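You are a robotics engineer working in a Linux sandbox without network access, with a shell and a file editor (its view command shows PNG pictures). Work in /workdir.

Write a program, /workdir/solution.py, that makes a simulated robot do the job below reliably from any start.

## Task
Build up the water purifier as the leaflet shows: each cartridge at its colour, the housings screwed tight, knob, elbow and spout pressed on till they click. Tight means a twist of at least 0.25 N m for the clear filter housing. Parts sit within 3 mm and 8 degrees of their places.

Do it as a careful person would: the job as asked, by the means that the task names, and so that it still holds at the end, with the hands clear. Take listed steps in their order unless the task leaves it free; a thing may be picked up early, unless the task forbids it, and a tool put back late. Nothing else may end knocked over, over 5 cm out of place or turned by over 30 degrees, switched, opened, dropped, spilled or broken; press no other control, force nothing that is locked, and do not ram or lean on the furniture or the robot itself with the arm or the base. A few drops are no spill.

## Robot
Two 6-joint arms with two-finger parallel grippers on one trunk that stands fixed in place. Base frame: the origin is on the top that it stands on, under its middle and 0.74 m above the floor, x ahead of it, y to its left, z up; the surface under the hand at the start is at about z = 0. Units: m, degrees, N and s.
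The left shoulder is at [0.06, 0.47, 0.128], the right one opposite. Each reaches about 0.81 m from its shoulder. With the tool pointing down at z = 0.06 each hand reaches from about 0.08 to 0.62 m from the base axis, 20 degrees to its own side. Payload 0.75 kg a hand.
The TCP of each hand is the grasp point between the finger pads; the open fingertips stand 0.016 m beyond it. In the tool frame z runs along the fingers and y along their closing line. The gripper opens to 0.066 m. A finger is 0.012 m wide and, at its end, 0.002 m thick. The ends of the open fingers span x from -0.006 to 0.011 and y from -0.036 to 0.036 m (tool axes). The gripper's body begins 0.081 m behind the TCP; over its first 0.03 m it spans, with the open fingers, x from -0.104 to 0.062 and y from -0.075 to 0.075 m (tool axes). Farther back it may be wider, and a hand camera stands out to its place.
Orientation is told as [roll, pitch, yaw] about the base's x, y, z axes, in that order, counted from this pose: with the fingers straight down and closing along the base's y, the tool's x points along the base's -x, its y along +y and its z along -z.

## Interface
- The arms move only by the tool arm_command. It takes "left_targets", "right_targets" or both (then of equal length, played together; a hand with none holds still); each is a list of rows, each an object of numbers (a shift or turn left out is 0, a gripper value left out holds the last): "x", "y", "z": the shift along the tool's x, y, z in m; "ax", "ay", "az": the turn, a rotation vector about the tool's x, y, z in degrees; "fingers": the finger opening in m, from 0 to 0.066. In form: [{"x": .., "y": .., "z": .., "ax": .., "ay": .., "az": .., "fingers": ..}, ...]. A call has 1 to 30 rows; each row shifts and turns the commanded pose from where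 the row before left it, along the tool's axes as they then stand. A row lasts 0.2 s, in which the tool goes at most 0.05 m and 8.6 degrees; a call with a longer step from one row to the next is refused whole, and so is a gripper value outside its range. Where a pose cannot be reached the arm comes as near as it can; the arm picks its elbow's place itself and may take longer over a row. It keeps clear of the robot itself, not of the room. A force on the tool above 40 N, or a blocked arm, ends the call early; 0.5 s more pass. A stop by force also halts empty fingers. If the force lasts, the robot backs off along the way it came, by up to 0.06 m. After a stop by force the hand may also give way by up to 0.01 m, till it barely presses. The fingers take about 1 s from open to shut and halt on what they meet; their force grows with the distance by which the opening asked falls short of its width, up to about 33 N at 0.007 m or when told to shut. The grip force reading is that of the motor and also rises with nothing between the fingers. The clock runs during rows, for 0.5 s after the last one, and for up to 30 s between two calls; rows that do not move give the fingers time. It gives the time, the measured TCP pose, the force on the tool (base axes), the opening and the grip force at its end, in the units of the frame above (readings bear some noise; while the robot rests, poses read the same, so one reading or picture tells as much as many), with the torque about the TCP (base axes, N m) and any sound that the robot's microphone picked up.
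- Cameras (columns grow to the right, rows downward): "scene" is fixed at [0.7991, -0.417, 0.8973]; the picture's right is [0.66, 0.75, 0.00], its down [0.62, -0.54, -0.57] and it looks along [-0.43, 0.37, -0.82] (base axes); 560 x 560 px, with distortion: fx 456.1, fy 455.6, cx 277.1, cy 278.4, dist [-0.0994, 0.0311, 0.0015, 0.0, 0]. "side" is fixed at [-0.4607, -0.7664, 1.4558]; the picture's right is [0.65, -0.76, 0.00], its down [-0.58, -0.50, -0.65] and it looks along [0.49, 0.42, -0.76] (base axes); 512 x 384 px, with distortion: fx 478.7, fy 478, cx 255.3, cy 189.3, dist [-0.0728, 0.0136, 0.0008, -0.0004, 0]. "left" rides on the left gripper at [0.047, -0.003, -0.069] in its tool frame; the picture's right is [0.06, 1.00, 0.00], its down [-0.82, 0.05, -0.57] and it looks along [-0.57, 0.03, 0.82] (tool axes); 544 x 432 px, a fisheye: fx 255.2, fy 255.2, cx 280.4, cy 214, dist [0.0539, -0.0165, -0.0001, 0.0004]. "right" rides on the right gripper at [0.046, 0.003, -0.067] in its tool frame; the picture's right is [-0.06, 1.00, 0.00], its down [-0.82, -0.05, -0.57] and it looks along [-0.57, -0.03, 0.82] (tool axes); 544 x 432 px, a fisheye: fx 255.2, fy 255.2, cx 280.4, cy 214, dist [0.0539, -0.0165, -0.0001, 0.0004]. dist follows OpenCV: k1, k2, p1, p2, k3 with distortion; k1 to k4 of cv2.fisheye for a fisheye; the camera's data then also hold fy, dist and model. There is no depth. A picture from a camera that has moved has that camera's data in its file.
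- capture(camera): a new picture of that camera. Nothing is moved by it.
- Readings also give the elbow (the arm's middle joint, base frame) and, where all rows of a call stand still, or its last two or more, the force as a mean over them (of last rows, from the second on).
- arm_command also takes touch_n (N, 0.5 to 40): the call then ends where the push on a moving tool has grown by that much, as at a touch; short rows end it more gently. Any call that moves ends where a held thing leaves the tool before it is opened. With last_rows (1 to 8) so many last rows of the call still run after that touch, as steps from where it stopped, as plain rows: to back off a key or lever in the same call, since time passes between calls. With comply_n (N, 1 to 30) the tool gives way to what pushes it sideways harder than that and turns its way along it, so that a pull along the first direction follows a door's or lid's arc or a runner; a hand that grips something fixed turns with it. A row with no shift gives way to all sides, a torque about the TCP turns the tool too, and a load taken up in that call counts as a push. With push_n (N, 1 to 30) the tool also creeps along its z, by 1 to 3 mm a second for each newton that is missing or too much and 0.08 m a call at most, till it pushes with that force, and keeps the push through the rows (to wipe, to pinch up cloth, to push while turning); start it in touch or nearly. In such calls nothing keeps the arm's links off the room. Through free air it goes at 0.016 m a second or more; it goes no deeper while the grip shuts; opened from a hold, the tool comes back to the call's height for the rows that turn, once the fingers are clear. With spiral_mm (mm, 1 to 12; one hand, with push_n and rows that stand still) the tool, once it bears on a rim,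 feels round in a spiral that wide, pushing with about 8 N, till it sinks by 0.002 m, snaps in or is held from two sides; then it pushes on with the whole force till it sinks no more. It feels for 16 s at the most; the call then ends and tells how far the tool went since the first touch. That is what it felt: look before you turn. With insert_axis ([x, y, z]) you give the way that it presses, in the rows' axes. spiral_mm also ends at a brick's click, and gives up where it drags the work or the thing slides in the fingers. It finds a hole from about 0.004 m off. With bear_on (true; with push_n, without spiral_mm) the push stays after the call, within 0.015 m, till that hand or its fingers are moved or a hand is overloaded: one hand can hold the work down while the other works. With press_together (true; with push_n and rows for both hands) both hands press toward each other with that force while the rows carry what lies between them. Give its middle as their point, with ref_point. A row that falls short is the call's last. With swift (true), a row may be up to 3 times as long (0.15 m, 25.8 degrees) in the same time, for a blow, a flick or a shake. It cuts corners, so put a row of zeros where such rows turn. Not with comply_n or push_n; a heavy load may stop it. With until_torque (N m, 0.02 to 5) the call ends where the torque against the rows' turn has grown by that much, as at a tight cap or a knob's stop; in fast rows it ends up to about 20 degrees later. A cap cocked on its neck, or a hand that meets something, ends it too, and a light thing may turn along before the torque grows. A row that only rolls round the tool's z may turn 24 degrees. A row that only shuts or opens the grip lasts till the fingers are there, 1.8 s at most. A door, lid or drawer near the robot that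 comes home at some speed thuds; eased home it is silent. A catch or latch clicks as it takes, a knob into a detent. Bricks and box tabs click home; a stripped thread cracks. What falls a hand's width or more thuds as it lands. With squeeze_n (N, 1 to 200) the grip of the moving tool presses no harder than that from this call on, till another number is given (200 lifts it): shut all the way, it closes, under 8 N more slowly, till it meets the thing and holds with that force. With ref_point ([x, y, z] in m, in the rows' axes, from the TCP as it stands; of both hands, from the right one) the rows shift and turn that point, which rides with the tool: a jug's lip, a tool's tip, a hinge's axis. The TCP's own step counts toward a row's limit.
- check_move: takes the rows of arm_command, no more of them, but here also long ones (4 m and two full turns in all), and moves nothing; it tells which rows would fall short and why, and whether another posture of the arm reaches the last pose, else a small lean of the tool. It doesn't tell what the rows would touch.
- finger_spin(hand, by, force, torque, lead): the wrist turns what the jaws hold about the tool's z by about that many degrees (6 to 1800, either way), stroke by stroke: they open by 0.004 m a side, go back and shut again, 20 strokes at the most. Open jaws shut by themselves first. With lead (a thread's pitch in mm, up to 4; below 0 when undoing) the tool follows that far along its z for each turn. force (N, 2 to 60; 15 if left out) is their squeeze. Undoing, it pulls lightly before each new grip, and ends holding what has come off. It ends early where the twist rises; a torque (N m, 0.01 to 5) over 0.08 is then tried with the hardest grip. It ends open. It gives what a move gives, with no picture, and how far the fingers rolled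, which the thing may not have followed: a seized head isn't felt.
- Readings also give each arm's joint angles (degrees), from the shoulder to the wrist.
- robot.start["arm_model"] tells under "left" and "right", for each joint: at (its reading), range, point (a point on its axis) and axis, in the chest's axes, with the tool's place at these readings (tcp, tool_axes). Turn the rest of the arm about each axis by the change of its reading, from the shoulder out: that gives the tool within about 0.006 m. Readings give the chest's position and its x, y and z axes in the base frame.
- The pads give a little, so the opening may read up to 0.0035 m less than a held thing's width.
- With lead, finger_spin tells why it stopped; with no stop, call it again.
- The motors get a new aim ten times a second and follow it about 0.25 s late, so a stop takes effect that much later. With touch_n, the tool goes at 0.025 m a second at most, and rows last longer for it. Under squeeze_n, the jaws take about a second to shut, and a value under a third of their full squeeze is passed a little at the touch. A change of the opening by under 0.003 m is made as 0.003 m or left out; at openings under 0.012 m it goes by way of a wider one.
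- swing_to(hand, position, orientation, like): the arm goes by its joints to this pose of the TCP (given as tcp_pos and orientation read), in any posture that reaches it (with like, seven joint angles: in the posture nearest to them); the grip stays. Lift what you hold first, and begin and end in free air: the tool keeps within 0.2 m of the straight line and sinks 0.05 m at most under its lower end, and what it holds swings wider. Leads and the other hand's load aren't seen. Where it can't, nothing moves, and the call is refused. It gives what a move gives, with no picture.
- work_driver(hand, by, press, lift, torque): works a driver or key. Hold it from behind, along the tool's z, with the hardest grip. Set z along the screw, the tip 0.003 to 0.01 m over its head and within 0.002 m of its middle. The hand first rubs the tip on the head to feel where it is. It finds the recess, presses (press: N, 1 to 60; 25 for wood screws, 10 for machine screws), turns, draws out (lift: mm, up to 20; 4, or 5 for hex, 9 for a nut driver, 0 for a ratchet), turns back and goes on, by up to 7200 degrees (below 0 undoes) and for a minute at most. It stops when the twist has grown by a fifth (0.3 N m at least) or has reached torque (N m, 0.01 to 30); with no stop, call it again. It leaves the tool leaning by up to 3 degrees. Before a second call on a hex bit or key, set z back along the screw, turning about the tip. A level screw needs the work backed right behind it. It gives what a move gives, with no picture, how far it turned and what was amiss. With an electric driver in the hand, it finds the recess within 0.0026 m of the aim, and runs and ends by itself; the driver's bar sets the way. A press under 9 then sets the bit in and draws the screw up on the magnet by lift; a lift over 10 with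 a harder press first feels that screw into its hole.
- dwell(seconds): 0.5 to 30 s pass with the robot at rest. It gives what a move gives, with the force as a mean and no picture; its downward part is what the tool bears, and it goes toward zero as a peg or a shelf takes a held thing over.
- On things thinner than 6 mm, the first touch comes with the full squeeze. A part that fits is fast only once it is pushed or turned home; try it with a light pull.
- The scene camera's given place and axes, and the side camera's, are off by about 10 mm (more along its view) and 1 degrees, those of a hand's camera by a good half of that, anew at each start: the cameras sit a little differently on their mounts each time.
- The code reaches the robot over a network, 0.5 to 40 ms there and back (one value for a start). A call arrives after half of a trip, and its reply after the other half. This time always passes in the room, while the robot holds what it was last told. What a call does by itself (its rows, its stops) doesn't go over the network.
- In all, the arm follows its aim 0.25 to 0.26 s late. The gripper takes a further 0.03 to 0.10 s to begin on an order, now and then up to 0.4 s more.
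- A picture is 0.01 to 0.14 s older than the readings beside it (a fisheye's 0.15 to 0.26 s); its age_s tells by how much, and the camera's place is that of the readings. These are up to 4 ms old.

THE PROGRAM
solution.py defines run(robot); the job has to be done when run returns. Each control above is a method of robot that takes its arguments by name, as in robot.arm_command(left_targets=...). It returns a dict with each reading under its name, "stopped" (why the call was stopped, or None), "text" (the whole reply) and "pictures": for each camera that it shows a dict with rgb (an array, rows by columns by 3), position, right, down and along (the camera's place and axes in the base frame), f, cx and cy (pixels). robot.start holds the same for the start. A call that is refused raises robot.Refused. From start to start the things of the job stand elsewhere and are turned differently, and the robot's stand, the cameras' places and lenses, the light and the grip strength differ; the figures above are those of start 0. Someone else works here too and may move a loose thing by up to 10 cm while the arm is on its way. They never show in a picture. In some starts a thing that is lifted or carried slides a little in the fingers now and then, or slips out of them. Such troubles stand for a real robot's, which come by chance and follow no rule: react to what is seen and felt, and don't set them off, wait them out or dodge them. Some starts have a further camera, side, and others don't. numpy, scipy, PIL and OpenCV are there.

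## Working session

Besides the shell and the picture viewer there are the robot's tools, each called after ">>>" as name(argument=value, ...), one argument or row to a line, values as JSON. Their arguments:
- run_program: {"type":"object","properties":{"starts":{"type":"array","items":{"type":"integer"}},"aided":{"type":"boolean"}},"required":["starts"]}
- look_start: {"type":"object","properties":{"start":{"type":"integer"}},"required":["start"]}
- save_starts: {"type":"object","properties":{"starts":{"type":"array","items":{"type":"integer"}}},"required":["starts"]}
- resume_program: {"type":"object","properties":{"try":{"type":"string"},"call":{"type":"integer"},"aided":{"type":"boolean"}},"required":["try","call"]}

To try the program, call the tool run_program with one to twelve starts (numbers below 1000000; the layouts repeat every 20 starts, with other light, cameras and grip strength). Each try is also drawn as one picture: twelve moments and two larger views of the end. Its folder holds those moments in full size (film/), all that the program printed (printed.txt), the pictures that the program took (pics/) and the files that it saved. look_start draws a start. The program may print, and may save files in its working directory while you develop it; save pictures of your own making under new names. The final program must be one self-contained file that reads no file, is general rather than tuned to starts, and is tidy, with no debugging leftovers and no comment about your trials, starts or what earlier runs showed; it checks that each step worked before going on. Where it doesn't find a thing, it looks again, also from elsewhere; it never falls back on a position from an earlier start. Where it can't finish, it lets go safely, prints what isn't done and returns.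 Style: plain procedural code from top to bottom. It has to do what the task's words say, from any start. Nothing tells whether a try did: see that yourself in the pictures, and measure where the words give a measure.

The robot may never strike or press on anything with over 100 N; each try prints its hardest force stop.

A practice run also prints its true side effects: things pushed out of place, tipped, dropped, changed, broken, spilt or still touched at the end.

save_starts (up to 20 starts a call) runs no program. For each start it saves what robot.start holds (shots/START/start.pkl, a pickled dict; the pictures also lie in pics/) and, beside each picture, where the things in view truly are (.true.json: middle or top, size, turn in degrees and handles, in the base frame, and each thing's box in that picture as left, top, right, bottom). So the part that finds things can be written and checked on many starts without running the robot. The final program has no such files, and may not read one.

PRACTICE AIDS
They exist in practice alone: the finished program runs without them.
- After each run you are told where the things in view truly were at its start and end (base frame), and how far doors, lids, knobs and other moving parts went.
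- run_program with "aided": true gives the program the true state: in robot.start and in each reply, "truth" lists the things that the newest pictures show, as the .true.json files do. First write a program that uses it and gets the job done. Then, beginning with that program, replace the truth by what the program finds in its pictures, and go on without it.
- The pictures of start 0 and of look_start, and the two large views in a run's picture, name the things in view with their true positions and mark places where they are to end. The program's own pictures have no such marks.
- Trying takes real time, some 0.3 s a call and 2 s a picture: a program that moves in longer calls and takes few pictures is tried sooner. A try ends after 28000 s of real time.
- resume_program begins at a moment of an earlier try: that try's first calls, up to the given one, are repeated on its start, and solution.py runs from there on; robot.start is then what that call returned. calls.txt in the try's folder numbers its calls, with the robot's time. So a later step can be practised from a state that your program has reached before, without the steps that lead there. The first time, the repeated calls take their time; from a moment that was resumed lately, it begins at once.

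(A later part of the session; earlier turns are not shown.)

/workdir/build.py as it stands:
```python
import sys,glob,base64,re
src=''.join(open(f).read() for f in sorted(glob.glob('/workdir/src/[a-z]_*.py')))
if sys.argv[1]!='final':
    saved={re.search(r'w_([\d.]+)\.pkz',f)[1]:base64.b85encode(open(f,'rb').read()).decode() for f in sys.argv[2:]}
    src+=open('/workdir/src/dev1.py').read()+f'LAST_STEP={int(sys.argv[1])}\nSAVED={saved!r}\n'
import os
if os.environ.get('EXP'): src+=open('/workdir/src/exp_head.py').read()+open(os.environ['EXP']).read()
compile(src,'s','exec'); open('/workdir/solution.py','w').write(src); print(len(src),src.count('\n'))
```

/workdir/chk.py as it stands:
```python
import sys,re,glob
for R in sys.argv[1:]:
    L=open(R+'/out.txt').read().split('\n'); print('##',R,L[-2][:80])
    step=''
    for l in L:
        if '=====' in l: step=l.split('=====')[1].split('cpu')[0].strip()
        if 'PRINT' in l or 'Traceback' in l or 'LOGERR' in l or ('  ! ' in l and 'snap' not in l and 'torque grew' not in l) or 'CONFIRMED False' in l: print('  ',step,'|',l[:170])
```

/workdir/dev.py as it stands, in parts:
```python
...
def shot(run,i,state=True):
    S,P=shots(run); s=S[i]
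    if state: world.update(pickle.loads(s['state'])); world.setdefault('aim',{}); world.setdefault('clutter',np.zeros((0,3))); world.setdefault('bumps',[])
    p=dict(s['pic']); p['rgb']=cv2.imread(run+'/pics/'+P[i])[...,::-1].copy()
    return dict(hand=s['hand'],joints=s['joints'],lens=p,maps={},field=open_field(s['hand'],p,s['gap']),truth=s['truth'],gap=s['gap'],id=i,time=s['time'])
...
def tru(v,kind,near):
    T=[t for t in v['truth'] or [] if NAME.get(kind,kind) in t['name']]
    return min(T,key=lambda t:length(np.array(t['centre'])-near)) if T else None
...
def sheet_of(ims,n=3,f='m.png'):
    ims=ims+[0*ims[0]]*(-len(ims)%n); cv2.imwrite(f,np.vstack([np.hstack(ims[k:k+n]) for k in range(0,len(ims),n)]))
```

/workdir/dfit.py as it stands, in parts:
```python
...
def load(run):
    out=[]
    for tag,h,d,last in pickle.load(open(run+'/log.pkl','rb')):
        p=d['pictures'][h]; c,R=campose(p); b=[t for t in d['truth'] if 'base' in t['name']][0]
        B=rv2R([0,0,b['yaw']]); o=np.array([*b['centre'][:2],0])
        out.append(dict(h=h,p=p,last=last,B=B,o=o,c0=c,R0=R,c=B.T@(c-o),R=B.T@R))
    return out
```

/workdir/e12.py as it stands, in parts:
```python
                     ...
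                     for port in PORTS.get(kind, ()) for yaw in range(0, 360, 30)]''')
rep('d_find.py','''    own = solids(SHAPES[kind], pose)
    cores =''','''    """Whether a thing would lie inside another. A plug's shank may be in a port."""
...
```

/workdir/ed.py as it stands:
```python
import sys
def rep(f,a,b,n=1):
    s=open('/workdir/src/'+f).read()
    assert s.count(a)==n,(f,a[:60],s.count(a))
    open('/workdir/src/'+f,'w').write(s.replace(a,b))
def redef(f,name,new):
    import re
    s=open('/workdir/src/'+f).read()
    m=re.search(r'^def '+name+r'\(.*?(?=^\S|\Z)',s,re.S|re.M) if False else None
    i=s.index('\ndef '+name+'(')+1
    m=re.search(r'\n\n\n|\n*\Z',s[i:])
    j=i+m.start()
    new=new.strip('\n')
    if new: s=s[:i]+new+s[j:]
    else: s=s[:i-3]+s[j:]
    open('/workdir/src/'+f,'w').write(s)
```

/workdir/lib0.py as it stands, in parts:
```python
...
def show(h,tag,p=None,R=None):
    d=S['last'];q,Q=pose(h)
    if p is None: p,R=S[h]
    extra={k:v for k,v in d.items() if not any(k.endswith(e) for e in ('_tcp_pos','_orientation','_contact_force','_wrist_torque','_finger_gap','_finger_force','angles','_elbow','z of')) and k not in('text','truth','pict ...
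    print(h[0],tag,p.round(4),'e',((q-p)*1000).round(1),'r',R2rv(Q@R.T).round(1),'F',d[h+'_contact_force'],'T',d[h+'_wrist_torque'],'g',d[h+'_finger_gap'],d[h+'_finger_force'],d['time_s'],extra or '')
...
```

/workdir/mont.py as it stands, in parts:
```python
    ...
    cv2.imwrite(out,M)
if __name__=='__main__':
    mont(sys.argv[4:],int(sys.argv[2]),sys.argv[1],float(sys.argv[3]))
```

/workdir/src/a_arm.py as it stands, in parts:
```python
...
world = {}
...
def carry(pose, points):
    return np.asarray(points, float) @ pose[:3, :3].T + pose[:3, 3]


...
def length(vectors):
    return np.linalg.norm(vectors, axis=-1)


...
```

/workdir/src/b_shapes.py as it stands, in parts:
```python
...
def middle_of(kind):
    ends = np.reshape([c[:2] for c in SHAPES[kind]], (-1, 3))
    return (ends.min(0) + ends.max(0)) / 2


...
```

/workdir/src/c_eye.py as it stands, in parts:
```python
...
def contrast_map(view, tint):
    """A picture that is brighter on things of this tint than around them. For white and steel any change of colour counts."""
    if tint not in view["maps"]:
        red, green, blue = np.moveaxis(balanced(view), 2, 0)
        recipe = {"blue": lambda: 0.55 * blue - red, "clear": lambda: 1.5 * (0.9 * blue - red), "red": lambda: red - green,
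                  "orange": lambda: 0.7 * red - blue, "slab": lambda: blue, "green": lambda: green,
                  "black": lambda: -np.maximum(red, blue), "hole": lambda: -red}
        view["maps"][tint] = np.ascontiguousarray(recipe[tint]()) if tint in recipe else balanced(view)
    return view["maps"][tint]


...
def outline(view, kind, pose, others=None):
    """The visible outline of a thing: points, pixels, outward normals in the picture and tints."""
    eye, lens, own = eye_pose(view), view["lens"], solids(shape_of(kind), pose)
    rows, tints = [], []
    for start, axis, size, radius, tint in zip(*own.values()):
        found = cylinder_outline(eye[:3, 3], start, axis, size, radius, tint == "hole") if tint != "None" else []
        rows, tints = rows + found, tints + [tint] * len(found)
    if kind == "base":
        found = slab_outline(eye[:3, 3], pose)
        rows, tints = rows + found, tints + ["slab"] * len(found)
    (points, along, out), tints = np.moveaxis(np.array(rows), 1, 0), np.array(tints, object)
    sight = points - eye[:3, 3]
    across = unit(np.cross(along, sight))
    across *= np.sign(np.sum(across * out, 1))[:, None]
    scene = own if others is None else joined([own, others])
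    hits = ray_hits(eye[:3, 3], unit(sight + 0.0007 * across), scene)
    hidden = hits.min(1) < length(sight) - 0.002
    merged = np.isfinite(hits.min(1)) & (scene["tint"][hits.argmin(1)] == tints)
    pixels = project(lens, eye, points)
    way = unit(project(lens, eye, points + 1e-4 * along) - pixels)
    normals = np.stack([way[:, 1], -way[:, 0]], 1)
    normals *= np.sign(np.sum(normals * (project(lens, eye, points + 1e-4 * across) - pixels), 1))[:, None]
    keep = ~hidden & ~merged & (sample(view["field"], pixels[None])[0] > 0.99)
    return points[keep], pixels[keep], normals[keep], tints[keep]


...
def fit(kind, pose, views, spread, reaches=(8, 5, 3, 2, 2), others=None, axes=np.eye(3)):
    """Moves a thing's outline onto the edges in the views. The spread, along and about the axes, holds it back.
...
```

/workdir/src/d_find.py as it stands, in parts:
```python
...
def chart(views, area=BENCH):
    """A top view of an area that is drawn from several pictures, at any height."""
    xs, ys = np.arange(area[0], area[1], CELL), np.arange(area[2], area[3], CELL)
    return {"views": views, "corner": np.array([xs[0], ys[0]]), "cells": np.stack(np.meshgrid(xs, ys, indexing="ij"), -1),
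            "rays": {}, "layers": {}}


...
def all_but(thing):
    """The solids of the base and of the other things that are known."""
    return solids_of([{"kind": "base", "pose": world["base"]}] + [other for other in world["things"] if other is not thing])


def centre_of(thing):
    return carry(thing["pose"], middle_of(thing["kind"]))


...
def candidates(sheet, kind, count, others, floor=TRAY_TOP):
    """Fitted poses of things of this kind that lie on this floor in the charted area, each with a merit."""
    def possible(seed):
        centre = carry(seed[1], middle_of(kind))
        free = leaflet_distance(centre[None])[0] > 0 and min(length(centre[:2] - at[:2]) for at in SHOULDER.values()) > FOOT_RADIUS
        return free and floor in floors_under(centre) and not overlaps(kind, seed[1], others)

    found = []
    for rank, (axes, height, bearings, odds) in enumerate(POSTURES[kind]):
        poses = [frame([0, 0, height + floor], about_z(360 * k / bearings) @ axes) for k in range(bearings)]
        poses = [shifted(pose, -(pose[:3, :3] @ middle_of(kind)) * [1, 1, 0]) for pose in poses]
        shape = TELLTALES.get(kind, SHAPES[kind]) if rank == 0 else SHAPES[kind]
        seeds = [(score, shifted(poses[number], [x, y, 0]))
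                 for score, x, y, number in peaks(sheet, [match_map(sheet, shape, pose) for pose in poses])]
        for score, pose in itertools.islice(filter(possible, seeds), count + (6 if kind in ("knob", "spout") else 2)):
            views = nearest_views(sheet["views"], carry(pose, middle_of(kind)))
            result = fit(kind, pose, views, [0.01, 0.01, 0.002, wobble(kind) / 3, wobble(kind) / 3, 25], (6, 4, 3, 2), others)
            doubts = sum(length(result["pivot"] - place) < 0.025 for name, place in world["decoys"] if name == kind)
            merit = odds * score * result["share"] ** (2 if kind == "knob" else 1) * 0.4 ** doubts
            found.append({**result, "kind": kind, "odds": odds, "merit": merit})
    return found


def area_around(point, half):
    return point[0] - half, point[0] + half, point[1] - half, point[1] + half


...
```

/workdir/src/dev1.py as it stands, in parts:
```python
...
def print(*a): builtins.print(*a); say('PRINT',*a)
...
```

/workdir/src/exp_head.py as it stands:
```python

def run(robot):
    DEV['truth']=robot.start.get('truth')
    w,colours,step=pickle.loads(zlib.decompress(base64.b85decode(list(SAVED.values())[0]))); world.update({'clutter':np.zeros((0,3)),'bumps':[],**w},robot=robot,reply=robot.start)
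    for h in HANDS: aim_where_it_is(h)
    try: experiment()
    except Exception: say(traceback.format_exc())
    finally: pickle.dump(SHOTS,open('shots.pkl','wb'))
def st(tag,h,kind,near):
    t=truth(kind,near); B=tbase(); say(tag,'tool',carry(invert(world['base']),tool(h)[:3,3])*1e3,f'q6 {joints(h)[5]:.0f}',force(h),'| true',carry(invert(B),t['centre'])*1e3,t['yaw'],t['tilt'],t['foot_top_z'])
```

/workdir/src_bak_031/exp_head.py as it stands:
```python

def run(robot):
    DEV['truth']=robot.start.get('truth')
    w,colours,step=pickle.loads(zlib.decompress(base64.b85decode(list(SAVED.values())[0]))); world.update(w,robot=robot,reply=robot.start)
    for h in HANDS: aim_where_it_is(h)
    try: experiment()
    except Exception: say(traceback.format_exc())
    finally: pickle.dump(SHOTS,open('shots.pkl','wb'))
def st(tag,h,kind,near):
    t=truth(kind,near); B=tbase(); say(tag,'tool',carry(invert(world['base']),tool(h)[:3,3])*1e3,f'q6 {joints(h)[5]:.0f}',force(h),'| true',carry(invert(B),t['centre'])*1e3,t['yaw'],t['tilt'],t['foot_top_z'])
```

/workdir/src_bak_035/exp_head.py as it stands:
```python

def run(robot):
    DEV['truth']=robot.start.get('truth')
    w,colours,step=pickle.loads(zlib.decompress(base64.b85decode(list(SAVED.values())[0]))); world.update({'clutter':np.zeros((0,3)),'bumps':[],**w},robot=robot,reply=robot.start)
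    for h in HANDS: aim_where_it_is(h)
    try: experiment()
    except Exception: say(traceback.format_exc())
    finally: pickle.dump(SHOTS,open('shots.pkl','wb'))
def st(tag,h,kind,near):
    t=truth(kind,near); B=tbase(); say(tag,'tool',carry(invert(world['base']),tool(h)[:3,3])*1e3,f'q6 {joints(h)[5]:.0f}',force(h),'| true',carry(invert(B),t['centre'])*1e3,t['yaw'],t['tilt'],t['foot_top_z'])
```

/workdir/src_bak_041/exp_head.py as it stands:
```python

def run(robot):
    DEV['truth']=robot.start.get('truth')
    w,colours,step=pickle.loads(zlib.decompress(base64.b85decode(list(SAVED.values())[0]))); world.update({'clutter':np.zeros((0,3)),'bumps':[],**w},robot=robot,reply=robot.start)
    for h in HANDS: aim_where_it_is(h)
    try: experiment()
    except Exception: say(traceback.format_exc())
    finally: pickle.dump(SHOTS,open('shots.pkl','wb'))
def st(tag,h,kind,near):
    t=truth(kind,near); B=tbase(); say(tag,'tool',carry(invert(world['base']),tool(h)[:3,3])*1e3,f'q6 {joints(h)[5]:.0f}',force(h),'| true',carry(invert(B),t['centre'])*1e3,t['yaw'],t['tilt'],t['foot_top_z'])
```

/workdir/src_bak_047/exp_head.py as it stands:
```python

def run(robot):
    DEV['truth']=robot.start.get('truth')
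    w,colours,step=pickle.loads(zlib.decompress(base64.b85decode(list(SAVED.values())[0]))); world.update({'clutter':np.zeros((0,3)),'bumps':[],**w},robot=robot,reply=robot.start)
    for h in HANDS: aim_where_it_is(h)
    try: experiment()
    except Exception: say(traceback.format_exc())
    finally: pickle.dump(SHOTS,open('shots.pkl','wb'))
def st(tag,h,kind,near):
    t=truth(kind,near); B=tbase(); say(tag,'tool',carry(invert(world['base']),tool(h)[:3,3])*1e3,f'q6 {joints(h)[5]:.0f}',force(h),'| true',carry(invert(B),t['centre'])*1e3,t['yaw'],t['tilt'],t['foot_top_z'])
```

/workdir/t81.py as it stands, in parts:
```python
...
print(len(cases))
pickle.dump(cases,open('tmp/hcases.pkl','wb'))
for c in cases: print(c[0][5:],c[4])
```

```bash
cd /workdir && cat > t82.py <<'E'
exec(open('dev.py').read())
cases=[c for c in pickle.load(open('tmp/hcases.pkl','rb')) if '89' not in c[0][-2:]]
def true_housings(v):
    b=tru(v,'base',np.zeros(3)); g=(world['base'][:3,3]-b['centre'])*[1,1,0] if b else np.zeros(3)
    return [np.array(t['centre'])+g for t in v['truth'] if 'housing' in t['name']]
F='tmp/hopts.pkl'
if not os.path.exists(F):
    out=[]
    for R,i,ok,c,_ in cases:
        V=[shot(R,i),shot(R,i+1)]
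        thing=min([t for t in world['things'] if t['kind']=='housing'],key=lambda t:length(centre_of(t)-c)); others=all_but(thing)
        sheet=chart(V,area_around(centre_of(thing),0.14)); world['decoys']=[]
        found=[thing['pose']]+[o['pose'] for o in sorted(candidates(sheet,'housing',1,others),key=lambda o:-o['merit'])[:6]]
        out.append((R,i,c,found,true_housings(V[0])+true_housings(V[1])))
    pickle.dump(out,open(F,'wb'))
OPTS=pickle.load(open(F,'rb'))
def evaluate(tag):
    good,bad,errs=[],[],[]
    for R,i,c,found,T in OPTS:
        V=[shot(R,i),shot(R,i+1)]
        thing=min([t for t in world['things'] if t['kind']=='housing'],key=lambda t:length(centre_of(t)-c)); others=all_but(thing)
        g=[]
        for p in found:
            r=fit('housing',p,V,[0.004]*3+[8,8,8],(5,3,2,2),others); m=carry(r['pose'],middle_of('housing'))
            t=min(T,key=lambda t:length(t-m)); d=length(t-m)
            if d<0.006: g.append((r['share'],(m-t)*1e3,(m-t)@r['pose'][:3,2]*1e3,abs(r['pose'][2,2])))
            elif d>0.015: bad.append((round(r['share'],2),r['support'],R[-2:],i))
        if g: b=max(g,key=lambda x:x[0]); good.append(b[0]); errs.append([*b[1],b[2],b[3]])
    errs=np.array(errs); ly=errs[:,4]<0.5
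    print(tag,'good',np.sort(good).round(2)[:8],'median',np.median(good).round(2),'bad',sorted(bad,reverse=True)[:6])
    print('   rms',np.sqrt((errs[:,:3]**2).mean(0)).round(2),'axial lying',errs[ly,3].mean().round(2),errs[ly,3].std().round(2),'axial standing',errs[~ly,3].mean().round(2),errs[~ly,3].std().round(2))
if __name__=='__main__':
    evaluate('now')
    src=open('src/c_eye.py').read()
    flip=src.replace('''    merged = np.isfinite(hits.min(1)) & (scene["tint"][hits.argmin(1)] == tints)
''','''    beside = np.where(np.isfinite(hits.min(1)), scene["tint"][hits.argmin(1)], "")
    merged, on_collar = beside == tints, (tints == "clear") & (beside == "blue")
    across[on_collar], tints[on_collar] = -across[on_collar], "blue"
''')
    exec(flip); evaluate('flip')
    for k in (2.0,2.5,3.2):
        exec(flip.replace('1.5 * (0.9 * blue - red)',f'{k} * (0.9 * blue - red)')); evaluate(f'flip {k}')
        exec(flip.replace('1.5 * (0.9 * blue - red)',f'{k} * cv2.GaussianBlur(0.9 * blue - red,(0,0),1)')); evaluate(f'flip blur {k}')
E
time python3 t82.py
```

```text
now good [0.4  0.42 0.44 0.46 0.46 0.51 0.51 0.52] median 0.6 bad [(0.46, 85, '94', 128), (0.41, 80, '78', 163), (0.4, 75, '77', 128), (0.4, 34, '87', 160), (0.37, 77, '97', 127), (0.36, 38, '97', 134)]
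   rms [1.47 1.5  1.36] axial lying 0.44 1.38 axial standing 0.89 1.47
flip good [0.43 0.54 0.55 0.56 0.58 0.58 0.58 0.61] median 0.67 bad [(0.53, 52, '77', 139), (0.4, 34, '87', 160), (0.37, 53, '87', 158), (0.36, 38, '97', 134), (0.36, 35, '77', 128), (0.33, 61, '94', 128)]
   rms [1.39 1.54 0.97] axial lying 0.51 1.3 axial standing 0.68 0.59
flip 2.0 good [0.43 0.56 0.59 0.59 0.6  0.62 0.62 0.63] median 0.69 bad [(0.53, 52, '77', 139), (0.4, 34, '87', 160), (0.38, 55, '87', 158), (0.36, 66, '94', 128), (0.36, 38, '97', 134), (0.36, 36, '77', 128)]
   rms [1.39 1.49 0.88] axial lying 0.51 1.3 axial standing 0.51 0.39
flip blur 2.0 good [0.41 0.54 0.54 0.57 0.57 0.57 0.61 0.63] median 0.66 bad [(0.52, 51, '77', 139), (0.42, 36, '87', 160), (0.37, 53, '87', 158), (0.36, 38, '97', 134), (0.36, 35, '77', 128), (0.33, 64, '78', 155)]
   rms [1.41 1.46 0.89] axial lying 0.51 1.29 axial standing 0.51 0.49
flip 2.5 good [0.43 0.56 0.58 0.6  0.61 0.62 0.66 0.67] median 0.7 bad [(0.54, 52, '77', 139), (0.42, 35, '87', 160), (0.39, 56, '87', 158), (0.38, 78, '77', 132), (0.38, 36, '77', 128), (0.35, 64, '94', 128)]
   rms [1.38 1.48 0.87] axial lying 0.51 1.3 axial standing 0.49 0.39
flip blur 2.5 good [0.41 0.54 0.56 0.57 0.58 0.61 0.63 0.63] median 0.67 bad [(0.52, 51, '77', 139), (0.42, 36, '87', 160), (0.38, 54, '87', 158), (0.36, 35, '77', 128), (0.35, 37, '97', 134), (0.34, 69, '77', 132)]
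   rms [1.41 1.46 0.87] axial lying 0.52 1.29 axial standing 0.45 0.45
flip 3.2 good [0.39 0.59 0.6  0.62 0.63 0.65 0.67 0.67] median 0.7 bad [(0.54, 52, '77', 139), (0.44, 37, '87', 160), (0.4, 37, '77', 128), (0.39, 80, '77', 132), (0.39, 56, '87', 158), (0.38, 39, '97', 134)]
   rms [1.37 1.47 0.83] axial lying 0.51 1.3 axial standing 0.48 0.4
flip blur 3.2 good [0.42 0.55 0.57 0.58 0.6  0.63 0.65 0.65] median 0.68 bad [(0.52, 51, '77', 139), (0.4, 34, '87', 160), (0.38, 55, '87', 158), (0.36, 38, '97', 134), (0.36, 35, '77', 128), (0.35, 71, '77', 132)]
   rms [1.39 1.46 0.84] axial lying 0.52 1.29 axial standing 0.41 0.42
real	0m49.145s
user	0m47.470s
sys	0m0.359s
```

```bash
cd /workdir && python3 - <<'E'
from ed import rep
rep('c_eye.py','''    merged = np.isfinite(hits.min(1)) & (scene["tint"][hits.argmin(1)] == tints)
''','''    beside = np.where(np.isfinite(hits.min(1)), scene["tint"][hits.argmin(1)], "")
    merged, on_collar = beside == tints, (tints == "clear") & (beside == "blue")
    across[on_collar], tints[on_collar] = -across[on_collar], "blue"
''')
rep('c_eye.py','1.5 * (0.9 * blue - red)','2.5 * (0.9 * blue - red)')
E
cat > t83.py <<'E'
__name__='x'
exec(open('t82.py').read())
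rows=[]
for R,i,c,found,T in OPTS:
    V=[shot(R,i),shot(R,i+1)]
    thing=min([t for t in world['things'] if t['kind']=='housing'],key=lambda t:length(centre_of(t)-c)); others=all_but(thing)
    g=[]
    for p in found:
        r=fit('housing',p,V,[0.004]*3+[8,8,8],(5,3,2,2),others); m=carry(r['pose'],middle_of('housing'))
        t=min(T,key=lambda t:length(t-m)); d=length(t-m)
        if d<0.006: g.append((r['share'],[show(v,'housing',r['pose'],others,110,2) for v in V]))
        elif r['share']>0.5: print('bad',R,i,d,r['share']); rows+=[show(v,'housing',r['pose'],others,110,2) for v in V]
    if g:
        b=max(g,key=lambda x:x[0])
        if b[0]<0.59: rows+=b[1]; print('low',R,i,b[0])
    else: print('none',R,i)
sheet_of(rows,4)
E
python3 t83.py
```

```text
bad runs/041_start77 139 0.09667621732721322 0.5360824742268041
low runs/048_start87 134 0.56
low runs/048_start87 158 0.42592592592592593
low runs/048_start94 121 0.5833333333333334
```

View /workdir/m.png

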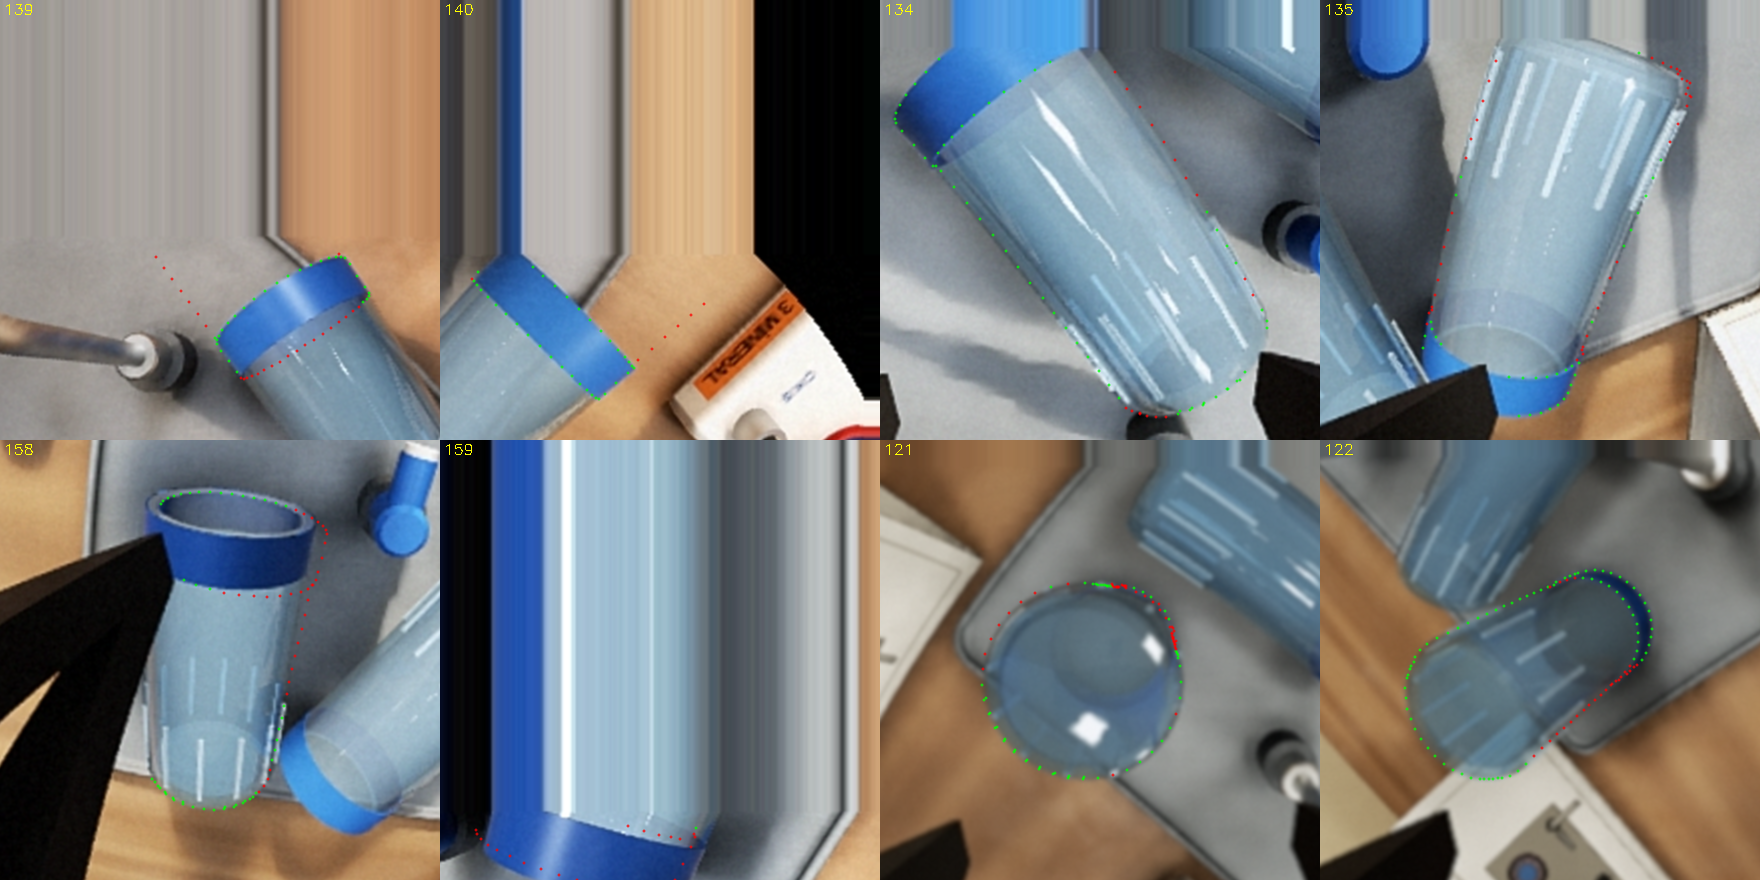

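```bash
cd /workdir && python3 - <<'E'
from ed import rep
rep('d_find.py','0.4 ** doubts','0.6 ** (doubts * doubts)')
E
cat t14.py; ls -d runs/021*
```

```text
from off import *
from t10 import NAME,ALL,truths
for n in (ALL if sys.argv[1]=='all' else map(int,sys.argv[1].split(','))):
    V=load(f'runs/021_start{n}'); S=[v for v in V if v['tag']=='survey']; b=LAY[n%20][0]; t=time.process_time()
    B=find_base(S); line=f"{n} base {(B[:2,3]-b['centre'][:2])*1000} {wrap(bearing(B[:,0])-b['yaw']):.0f} {time.process_time()-t:.0f}s"
    V=calibrated(f'runs/021_start{n}'); S=[v for v in V if v['tag']=='survey']
    world['leaflet']=find_leaflet(S); line+=f" leaf {world['leaflet']}"
    world.update(decoys=[],begun=None,clutter=np.zeros((0,3)),bumps=[],wanted=dict(ring=3,stopper=3,housing=3,white=1,black=1,orange=1,knob=1,elbow=1,spout=1,holder=1)); t=time.process_time()
    search(S)
    for c in world['things']:
        d=min([length(c['pivot']-p)*1000 for p in truths(n,c['kind'])] or [0])
        if d>6 or c['merit']<.15: line+=f" {c['kind']}{c['rank']}:{c['merit']*100:.0f}!{d:.0f}"
    print(line,len(world['things']),f'{time.process_time()-t:.0f}s',flush=True)
    pickle.dump({k:world[k] for k in('things','leaflet','base','calibration','mount','wanted')},open(f'tmp/w{n}.pkl','wb'))
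runs/021_start40
runs/021_start45
runs/021_start46
runs/021_start47
runs/021_start48
runs/021_start49
runs/021_start51
runs/021_start54
runs/021_start55
runs/021_start56
runs/021_start58
runs/021_start59
```

```bash
cd /workdir && sed -i "s/{c\['rank'\]}/{c['odds']}/" t14.py && time python3 t14.py all
```

```text
40 base [0.229 4.659] -1 6s leaf [0.558 0.034] 15 16s
45 base [-6.535 -4.046] -5 6s leaf [ 0.558 -0.072] 15 17s
46 base [-6.426 -0.192] -1 6s leaf [0.506 0.032] 15 16s
47 base [9.739 5.383] -3 6s leaf [ 0.506 -0.074] 15 17s
48 base [-10.504 -17.196] -2 6s leaf [0.554 0.082] 15 16s
49 base [-16.083   8.049] 0 6s leaf [ 0.558 -0.014] spout1:11!13 15 16s
51 base [29.385 -6.129] -4 6s leaf [0.502 0.03 ] 15 16s
54 base [-5.664 19.062] 4 6s leaf [0.558 0.078] knob1:8!691 15 16s
55 base [0.261 3.521] -1 6s leaf [ 0.502 -0.022] 15 16s
56 base [ 11.406 -36.961] -4 6s leaf [ 0.514 -0.068] 15 16s
58 base [-1.054  7.343] 1 6s leaf [0.504 0.024] spout1:34!7 15 16s
59 base [10.269  6.992] -0 6s leaf [ 0.502 -0.072] 15 16s
real	4m44.316s
user	4m34.334s
sys	0m8.035s
```

```bash
cd /workdir && python3 build.py 15 && rm -rf src_bak_050 && cp -r src src_bak_050 && df -h /workdir | tail -1
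```

```text
117754 2292
/dev/vda        252G  3.3G   78G   5% /
```

>>> run_program(
  starts=[109,111,101,103,104],
  aided=true,
)

```text
start 109: the program ran to its end; ended at 1423 s after 1205 calls; force stops 0; side effects: none; picture: runs/050_start109/film.png
truly, at the start (base frame, m): purifier base middle [0.383, -0.012, 0.029], turned -44.0 degrees; red sealing ring middle [0.31, 0.373, 0.013], turned -90.0 degrees; white filter cartridge middle [0.468, 0.264, 0.047], turned -93.0 degrees; blue cartridge stopper middle [0.513, 0.434, 0.009], turned -122.0 degrees; red sealing ring middle [0.31, 0.285, 0.013], turned -90.0 degrees; black filter cartridge middle [0.5, 0.184, 0.047], turned -67.0 degrees; blue cartridge stopper middle [0.401, 0.35, 0.013], turned 91.0 degrees; red sealing ring middle [0.31, 0.197, 0.013], turned -90.0 degrees; orange filter cartridge middle [0.477, 0.341, 0.047], turned -150.0 degrees; blue cartridge stopper middle [0.436, 0.195, 0.013], turned -137.0 degrees; clear filter housing middle [0.48, -0.237, 0.061], turned -90.0 degrees; clear filter housing middle [0.484, -0.326, 0.032], turned -172.0 degrees; clear filter housing middle [0.503, -0.404, 0.061], turned 85.0 degrees; blue inlet elbow middle [0.414, -0.299, 0.012], turned -41.0 degrees; black flow knob middle [0.348, -0.346, 0.014], turned 15.0 degrees; swan neck spout middle [0.359, -0.255, 0.076], turned -90.0 degrees
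truly, at the end (base frame, m): purifier base middle [0.249, 0.004, 0.029], turned -8.0 degrees; red sealing ring middle [0.165, 0.043, 0.032], turned -68.0 degrees; white filter cartridge middle [0.166, 0.043, 0.087], turned -116.0 degrees; blue cartridge stopper middle [0.253, 0.032, 0.13], turned 170.0 degrees; red sealing ring middle [0.34, 0.02, 0.032], turned -52.0 degrees; black filter cartridge middle [0.253, 0.032, 0.087], turned -30.0 degrees; blue cartridge stopper middle [0.166, 0.044, 0.13], turned -6.0 degrees; red sealing ring middle [0.252, 0.032, 0.032], turned -67.0 degrees; orange filter cartridge middle [0.34, 0.02, 0.087], turned 172.0 degrees; blue cartridge stopper middle [0.34, 0.021, 0.13], turned 162.0 degrees; clear filter housing middle [0.166, 0.043, 0.091], turned -42.0 degrees; clear filter housing middle [0.34, 0.02, 0.091], turned 42.0 degrees; clear filter housing middle [0.253, 0.032, 0.091], turned 43.0 degrees; blue inlet elbow middle [0.131, -0.036, 0.048], turned -7.0 degrees; black flow knob middle [0.244, -0.04, 0.044], turned -23.0 degrees; swan neck spout middle [0.351, -0.077, 0.095], turned -9.0 degrees
moving the base: stopped in row 1 (left hand): the held thing left the tool; the commanded pose is now the measured one
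moving the base: stopped in row 2 (left hand): the held thing left the tool; the commanded pose is now the measured one
The purifier is built up.

start 111: the program ran to its end; ended at 1300 s after 1141 calls; force stops 0; side effects: purifier housing on the floor; picture: runs/050_start111/film.png
truly, at the start (base frame, m): purifier base middle [0.334, 0.031, 0.029], turned 58.0 degrees; red sealing ring middle [0.26, 0.423, 0.013], turned -90.0 degrees; white filter cartridge middle [0.402, 0.336, 0.047], turned 125.0 degrees; blue cartridge stopper middle [0.411, 0.419, 0.013], turned 112.0 degrees; red sealing ring middle [0.26, 0.335, 0.013], turned -90.0 degrees; black filter cartridge middle [0.441, 0.228, 0.047], turned 44.0 degrees; blue cartridge stopper middle [0.34, 0.303, 0.013], turned 106.0 degrees; red sealing ring middle [0.26, 0.247, 0.013], turned -90.0 degrees; orange filter cartridge middle [0.467, 0.425, 0.047], turned -180.0 degrees; blue cartridge stopper middle [0.379, 0.224, 0.013], turned 91.0 degrees; clear filter housing middle [0.38, -0.197, 0.032], turned -139.0 degrees; clear filter housing middle [0.43, -0.275, 0.061], turned -90.0 degrees; clear filter housing middle [0.378, -0.348, 0.032], turned 161.0 degrees; blue inlet elbow middle [0.356, -0.267, 0.012], turned -89.0 degrees; black flow knob middle [0.247, -0.292, 0.014], turned -174.0 degrees; swan neck spout middle [0.309, -0.205, 0.076], turned -90.0 degrees
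truly, at the end (base frame, m): purifier base middle [0.253, 0.001, 0.029], turned -3.0 degrees; red sealing ring middle [0.253, 0.029, 0.032], turned -62.0 degrees; white filter cartridge middle [0.166, 0.034, 0.087], turned 62.0 degrees; blue cartridge stopper middle [0.254, 0.029, 0.13], turned 34.0 degrees; red sealing ring middle [0.341, 0.025, 0.032], turned -49.0 degrees; black filter cartridge middle [0.254, 0.029, 0.087], turned 89.0 degrees; blue cartridge stopper middle [0.342, 0.026, 0.13], turned 126.0 degrees; red sealing ring middle [0.166, 0.033, 0.032], turned -77.0 degrees; orange filter cartridge middle [0.342, 0.025, 0.087], turned 132.0 degrees; blue cartridge stopper middle [0.166, 0.034, 0.13], turned 133.0 degrees; clear filter housing middle [0.678, -1.274, -0.712], turned -100.0 degrees; clear filter housing middle [0.166, 0.033, 0.091], turned -82.0 degrees; clear filter housing middle [0.254, 0.029, 0.091], turned -90.0 degrees; blue inlet elbow middle [0.356, -0.267, 0.012], turned -89.0 degrees; black flow knob middle [0.247, -0.292, 0.014], turned -174.0 degrees; swan neck spout middle [0.309, -0.205, 0.076], turned -90.0 degrees
housing 2: it is not between the fingers as it should be
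housing 3: it is not to be found
housing 3: it is not to be found
housing 3: it is not to be found
housing 3: it is not to be found
housing 3: it is not to be found
Stopped: it could not be fitted
Not done: housing 3, knob, elbow, spout

start 101: the program ran to its end; ended at 1349 s after 1145 calls; force stops 0; side effects: none; picture: runs/050_start101/film.png
truly, at the start (base frame, m): purifier base middle [0.415, -0.071, 0.029], turned -91.0 degrees; red sealing ring middle [0.26, 0.323, 0.013], turned -90.0 degrees; white filter cartridge middle [0.417, 0.22, 0.047], turned 123.0 degrees; blue cartridge stopper middle [0.485, 0.353, 0.013], turned -136.0 degrees; red sealing ring middle [0.26, 0.235, 0.013], turned -90.0 degrees; black filter cartridge middle [0.43, 0.147, 0.047], turned -90.0 degrees; blue cartridge stopper middle [0.345, 0.235, 0.013], turned -90.0 degrees; red sealing ring middle [0.26, 0.147, 0.013], turned -90.0 degrees; orange filter cartridge middle [0.441, 0.296, 0.047], turned -1.0 degrees; blue cartridge stopper middle [0.345, 0.147, 0.013], turned -90.0 degrees; clear filter housing middle [0.426, -0.283, 0.061], turned -89.0 degrees; clear filter housing middle [0.457, -0.389, 0.061], turned -89.0 degrees; clear filter housing middle [0.428, -0.459, 0.061], turned -89.0 degrees; blue inlet elbow middle [0.342, -0.429, 0.012], turned 38.0 degrees; black flow knob middle [0.257, -0.474, 0.014], turned -16.0 degrees; swan neck spout middle [0.305, -0.302, 0.076], turned -89.0 degrees
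truly, at the end (base frame, m): purifier base middle [0.247, 0.001, 0.029], turned -5.0 degrees; red sealing ring middle [0.249, 0.029, 0.032], turned -64.0 degrees; white filter cartridge middle [0.162, 0.036, 0.087], turned 117.0 degrees; blue cartridge stopper middle [0.161, 0.036, 0.13], turned -176.0 degrees; red sealing ring middle [0.337, 0.021, 0.032], turned -47.0 degrees; black filter cartridge middle [0.249, 0.029, 0.087], turned -80.0 degrees; blue cartridge stopper middle [0.337, 0.021, 0.13], turned 160.0 degrees; red sealing ring middle [0.161, 0.036, 0.032], turned -63.0 degrees; orange filter cartridge middle [0.337, 0.021, 0.087], turned -22.0 degrees; blue cartridge stopper middle [0.249, 0.029, 0.13], turned 173.0 degrees; clear filter housing middle [0.162, 0.036, 0.091], turned -54.0 degrees; clear filter housing middle [0.249, 0.029, 0.091], turned -70.0 degrees; clear filter housing middle [0.337, 0.022, 0.091], turned 6.0 degrees; blue inlet elbow middle [0.131, -0.045, 0.048], turned -6.0 degrees; black flow knob middle [0.244, -0.043, 0.044], turned -35.0 degrees; swan neck spout middle [0.352, -0.074, 0.095], turned -8.0 degrees
knob: it is no longer where it was seen
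The purifier is built up.

start 103: the program ran to its end; ended at 1310 s after 1120 calls; force stops 0; side effects: none; picture: runs/050_start103/film.png
truly, at the start (base frame, m): purifier base middle [0.359, -0.014, 0.029], turned 43.0 degrees; red sealing ring middle [0.31, 0.373, 0.013], turned -90.0 degrees; white filter cartridge middle [0.446, 0.319, 0.047], turned 173.0 degrees; blue cartridge stopper middle [0.528, 0.237, 0.013], turned -92.0 degrees; red sealing ring middle [0.31, 0.285, 0.013], turned -90.0 degrees; black filter cartridge middle [0.499, 0.174, 0.047], turned -107.0 degrees; blue cartridge stopper middle [0.448, 0.398, 0.013], turned 116.0 degrees; red sealing ring middle [0.31, 0.197, 0.013], turned -90.0 degrees; orange filter cartridge middle [0.511, 0.367, 0.047], turned 28.0 degrees; blue cartridge stopper middle [0.395, 0.197, 0.013], turned -90.0 degrees; clear filter housing middle [0.48, -0.237, 0.061], turned -90.0 degrees; clear filter housing middle [0.48, -0.325, 0.061], turned -90.0 degrees; clear filter housing middle [0.49, -0.399, 0.032], turned 139.0 degrees; blue inlet elbow middle [0.373, -0.35, 0.022], turned -90.0 degrees; black flow knob middle [0.289, -0.427, 0.014], turned 29.0 degrees; swan neck spout middle [0.359, -0.255, 0.076], turned -90.0 degrees
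truly, at the end (base frame, m): purifier base middle [0.246, 0.003, 0.029], turned -4.0 degrees; red sealing ring middle [0.335, 0.024, 0.032], turned -53.0 degrees; white filter cartridge middle [0.16, 0.038, 0.087], turned 94.0 degrees; blue cartridge stopper middle [0.336, 0.024, 0.13], turned -67.0 degrees; red sealing ring middle [0.16, 0.038, 0.032], turned -64.0 degrees; black filter cartridge middle [0.248, 0.03, 0.087], turned -65.0 degrees; blue cartridge stopper middle [0.16, 0.038, 0.13], turned 52.0 degrees; red sealing ring middle [0.248, 0.03, 0.032], turned -63.0 degrees; orange filter cartridge middle [0.336, 0.024, 0.087], turned -5.0 degrees; blue cartridge stopper middle [0.248, 0.031, 0.13], turned -124.0 degrees; clear filter housing middle [0.16, 0.038, 0.091], turned -99.0 degrees; clear filter housing middle [0.248, 0.031, 0.091], turned -23.0 degrees; clear filter housing middle [0.336, 0.024, 0.091], turned -14.0 degrees; blue inlet elbow middle [0.13, -0.044, 0.048], turned -5.0 degrees; black flow knob middle [0.243, -0.041, 0.044], turned 56.0 degrees; swan neck spout middle [0.352, -0.072, 0.095], turned -5.0 degrees
The purifier is built up.

start 104: the program ran to its end; ended at 1720 s after 1509 calls; force stops 1, the hardest at 40 N; side effects: none; picture: runs/050_start104/film.png
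truly, at the start (base frame, m): purifier base middle [0.344, 0.002, 0.029], turned 11.0 degrees; red sealing ring middle [0.31, 0.373, 0.013], turned -90.0 degrees; white filter cartridge middle [0.48, 0.257, 0.047], turned 170.0 degrees; blue cartridge stopper middle [0.559, 0.282, 0.01], turned -134.0 degrees; red sealing ring middle [0.31, 0.285, 0.013], turned -90.0 degrees; black filter cartridge middle [0.515, 0.174, 0.047], turned -9.0 degrees; blue cartridge stopper middle [0.396, 0.322, 0.013], turned -139.0 degrees; red sealing ring middle [0.31, 0.197, 0.013], turned -90.0 degrees; orange filter cartridge middle [0.45, 0.384, 0.047], turned -45.0 degrees; blue cartridge stopper middle [0.426, 0.18, 0.013], turned -155.0 degrees; clear filter housing middle [0.474, -0.234, 0.061], turned -90.0 degrees; clear filter housing middle [0.473, -0.322, 0.061], turned -90.0 degrees; clear filter housing middle [0.491, -0.399, 0.031], turned 149.0 degrees; blue inlet elbow middle [0.38, -0.287, 0.012], turned 39.0 degrees; black flow knob middle [0.301, -0.372, 0.014], turned 74.0 degrees; swan neck spout middle [0.353, -0.252, 0.076], turned -90.0 degrees
truly, at the end (base frame, m): purifier base middle [0.25, 0.006, 0.029], turned -3.0 degrees; red sealing ring middle [0.339, 0.028, 0.032], turned -46.0 degrees; white filter cartridge middle [0.163, 0.038, 0.087], turned 120.0 degrees; blue cartridge stopper middle [0.339, 0.028, 0.13], turned 146.0 degrees; red sealing ring middle [0.251, 0.033, 0.032], turned -61.0 degrees; black filter cartridge middle [0.251, 0.033, 0.087], turned 93.0 degrees; blue cartridge stopper middle [0.163, 0.039, 0.13], turned 128.0 degrees; red sealing ring middle [0.163, 0.039, 0.032], turned -62.0 degrees; orange filter cartridge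 middle [0.339, 0.028, 0.087], turned -80.0 degrees; blue cartridge stopper middle [0.25, 0.034, 0.13], turned -143.0 degrees; clear filter housing middle [0.163, 0.039, 0.091], turned -99.0 degrees; clear filter housing middle [0.251, 0.034, 0.091], turned -39.0 degrees; clear filter housing middle [0.339, 0.028, 0.091], turned -84.0 degrees; blue inlet elbow middle [0.135, -0.044, 0.048], turned 0.0 degrees; black flow knob middle [0.247, -0.038, 0.044], turned -79.0 degrees; swan neck spout middle [0.284, -0.269, 0.016], turned 123.0 degrees
stopper 3: it does not sit right
spout: it does not stand in its place
spout: it is not between the fingers as it should be
spout: it is not to be found
spout: it is not to be found
spout: it is not to be found
Stopped: it could not be fitted
Not done: spout
```

```bash
cd /workdir && python3 chk.py runs/050_* && awk '/===== housing 2/,/===== housing 3/' runs/050_start111/out.txt | cut -c1-230 | head -40
```

```text
## runs/050_start101 1348.7 END cpu 88 calls 971 pics 174
   knob | 1125.7 PRINT knob: it is no longer where it was seen
   spout | 1348.7 PRINT The purifier is built up.
## runs/050_start103 1309.9 END cpu 82 calls 952 pics 168
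   elbow | 1232.7   ! arm_command stopped in row 1 (right hand): the held thing left the tool; the commanded pose is now the measured one 
   spout | 1309.9 PRINT The purifier is built up.
## runs/050_start104 1719.6 END cpu 138 calls 1248 pics 261
   stopper 3 |  634.4   ! arm_command stopped in row 2 (left hand): the force on the tool passed its limit at 40 N (the readings are from after the  
   stopper 3 |  645.8  CONFIRMED False ('holder', 0.52, 14) onbase [ 84.3  34.  137.9] t0.8 | true [ 83.4  33.4 138. ] y153 t0 z[0.129, 0.147]
   stopper 3 |  645.8 PRINT stopper 3: it does not sit right
   elbow | 1287.9   ! arm_command stopped in row 1 (right hand): the held thing left the tool; the commanded pose is now the measured one 
   spout | 1398.7 PRINT spout: it does not stand in its place
   spout | 1457.0 PRINT spout: it is not between the fingers as it should be
   spout | 1703.3 PRINT spout: it is not to be found
   spout | 1709.4 PRINT spout: it is not to be found
   spout | 1713.6 PRINT spout: it is not to be found
   spout | 1717.8 PRINT Stopped: it could not be fitted
   spout | 1719.6 PRINT Not done: spout
## runs/050_start109 1423.1 END cpu 93 calls 1029 pics 176
    |  164.3   ! arm_command stopped in row 1 (left hand): the held thing left the tool; the commanded pose is now the measured one 
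    |  169.5 PRINT moving the base: stopped in row 1 (left hand): the held thing left the tool; the commanded pose is now the measured one
    |  191.1   ! arm_command stopped in row 2 (left hand): the held thing left the tool; the commanded pose is now the measured one 
    |  195.9 PRINT moving the base: stopped in row 2 (left hand): the held thing left the tool; the commanded pose is now the measured one
   spout | 1423.1 PRINT The purifier is built up.
## runs/050_start111 1299.7 END cpu 122 calls 913 pics 228
   housing 2 |  862.7 PRINT housing 2: it is not between the fingers as it should be
   housing 2 |  866.9   ! swing_to  thud, thud
   housing 3 | 1264.6 PRINT housing 3: it is not to be found
   housing 3 | 1281.0 PRINT housing 3: it is not to be found
   housing 3 | 1285.2 PRINT housing 3: it is not to be found
   housing 3 | 1289.5 PRINT housing 3: it is not to be found
   housing 3 | 1293.7 PRINT housing 3: it is not to be found
   housing 3 | 1298.0 PRINT Stopped: it could not be fitted
   housing 3 | 1299.7 PRINT Not done: housing 3, knob, elbow, spout
 836.7 ===== housing 2 cpu 72 calls 606 pics 135
 846.8  examine #135 True housing [ 374.8 -196.3   32.7] y134 t90 | err [-0.2 -1.6  0.7] y-139.0 t89 share 0.75  
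 846.8  plan right cost 7.1 final False tilts 21 15 point [ 0.  0. 60.]
 857.1  picked #137 ('housing', 0.67, 50) housing [ 374.4 -197.2   58.6] y-141 t90 | err [-0.7 -1.5  0.6] y-139.0 t89 g 0.054
 862.7 PRINT housing 2: it is not between the fingers as it should be
 865.9  released onbase [ 105.4 -471.9   72.3] t87.1 | true [  98.  -474.5   28. ] y95 t90 z[-0.009, 0.065]
 866.9   ! swing_to  thud, thud
 871.1   base #139 (0.95, 53) 56 d [-0.3  0.8 -0.6] -0.1
 871.1 seek base [248.    3.3] -2.8 | true [253.   1.] -3
 879.0  examine #140 False housing [ 330.2 -473.2   34.9] y-3 t87 | err [9.2 9.5 6.9] y94.0 t90 share 0.00  [('housing', 0.05, 10), ('housing', 0.43, 65), ('housing', 0.12, 25), ('housing', 0.11, 16), ('housing', 0.3, 23)]
 930.0 search #142 hous0.7:0.06@[ 319. -485.] elbo1:0.78@[ 350. -268.] spou1:0.36@[ 302. -204.] knob1:0.69@[ 241. -291.]
 948.0  examine #160 True housing [ 319.9 -483.6   29.2] y1 t90 | err [-1.1 -0.9  1.2] y94.0 t90 share 0.79  
 948.0  plan right cost 1.8 final True tilts 45 45 point [ 0.  0. 82.]
 959.9  picked #162 ('housing', 0.77, 83) housing [ 318.  -483.5   60.9] y8 t88 | err [-2.  -1.8  0.9] y92.0 t90 g 0.0544
 966.0   load #163 [(0.73, 36), (0.43, 20), (0.3, 13)] d [-0.1  0.5 -1.6] [-0.   1.2  0. ]
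 966.0   base #163 (0.0, 0) 0.0 d [0. 0. 0.] 0.0
 971.4   load #164 [(0.75, 36), (0.6, 28), (0.4, 17)] d [ 0.3 -0.1 -0.1] [ 0.1 -0.1 -0.1]
 971.4   base #164 (0.0, 0) 0.0 d [0. 0. 0.] 0.0
 974.4  lined up onbase [ -0.4  27.6 202.4] t0.2 | true [ -0.5  29.  202. ] y-82 t0 z[0.145, 0.259]
 985.7  lowered onbase [ -0.2  27.1 101. ] t0.4 | true [ -0.5  28.  101. ] y-83 t0 z[0.044, 0.158] F[0.4, -1.2, 5.4] T[-0.29, 0.04, 0.18] g0.0544
 987.2   bear 7 [ 1.3 -2.3 -0.5] F[1.2, 3.6, 10.1] T[0.3, 0.48, -0.06] g0.0544 [0.043, 0.158]
 990.6  released onbase [  0.   26.4 100.5] t1.5 | true [ -0.5  28.  101. ] y-83 t0 z[0.044, 0.158]
 998.2   base #165 (0.91, 89) 98 d [-0.1 -0.1 -0.3] -0.1
1013.9   stroke False 6 149.1 z137.1 F[-2.2, 3.8, 4.7] T[0.37, -0.12, 0.03] g0.054 [0.041, 0.155]
1016.2   bear -9 [-0.1  0.1  0.1] F[1.8, -4.6, -14.5] T[0.39, 0.07, 0.02] g0.054 [0.041, 0.155]
1016.2   thread True z137.2 F[1.8, -4.6, -14.5] T[0.39, 0.07, 0.02] g0.054 [0.041, 0.155]
1035.1   stroke False 6 149.3 z134.5 F[1.4, -5.2, 1.5] T[0.57, -0.13, 0.08] g0.054 [0.039, 0.153]
1055.1   stroke False 6 149.1 z132.5 F[-1.8, 2.5, 0.8] T[0.41, -0.23, 0.07] g0.0544 [0.036, 0.15]
1085.5   ! arm_command stopped in row 22 (left hand): the torque grew by the amount asked; the commanded pose is now the measured one 
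1085.5   twist 38.1 z131.0 F[-2.3, 7.3, -0.1] T[-0.52, -0.52, -0.02] g0.0536 [0.034, 0.149]
1086.2   twist 38.1 z131.0 F[-2.6, 6.9, 0.0] T[-0.5, -0.47, 0.09] g0.0536 [0.034, 0.149]
1087.0   twist 38.1 z131.0 F[-2.9, 5.8, 1.0] T[-0.41, -0.42, 0.23] g0.0536 [0.034, 0.148]
1087.7   twist 38.1 z131.0 F[-3.0, 5.0, 0.0] T[-0.38, -0.51, 0.44] g0.0536 [0.034, 0.148]
1087.7   stroke True 2 38.1 z131.0 F[-3.0, 5.0, 0.0] T[-0.38, -0.51, 0.44] g0.0536 [0.034, 0.148]
1092.1  screwed onbase [ 0. 28. 91.] t0.0 | true [-0.5 28.  91. ] y-87 t0 z[0.034, 0.148] base [247.9   3.2] -2.9 | true [253.   1.] -3
1093.1   base #166 (0.94, 49) 52 d [ 0.3  0.3 -0.9] 0.0
1093.1   sits False [0.3 0.4 3.1] 0
1098.8  examine #167 True housing [249.8  31.4  91.7] y103 t0 | err [0.9 0.3 0.7] y-90.0 t0 share 0.84  
1098.8   sits True [0.5 0.4 0.7] 0
1098.8  CONFIRMED True ('holder', 0.31, 19) onbase [ 0.5 28.4 91.7] t0.2 | true [-0.5 28.  91. ] y-87 t0 z[0.034, 0.148]
```

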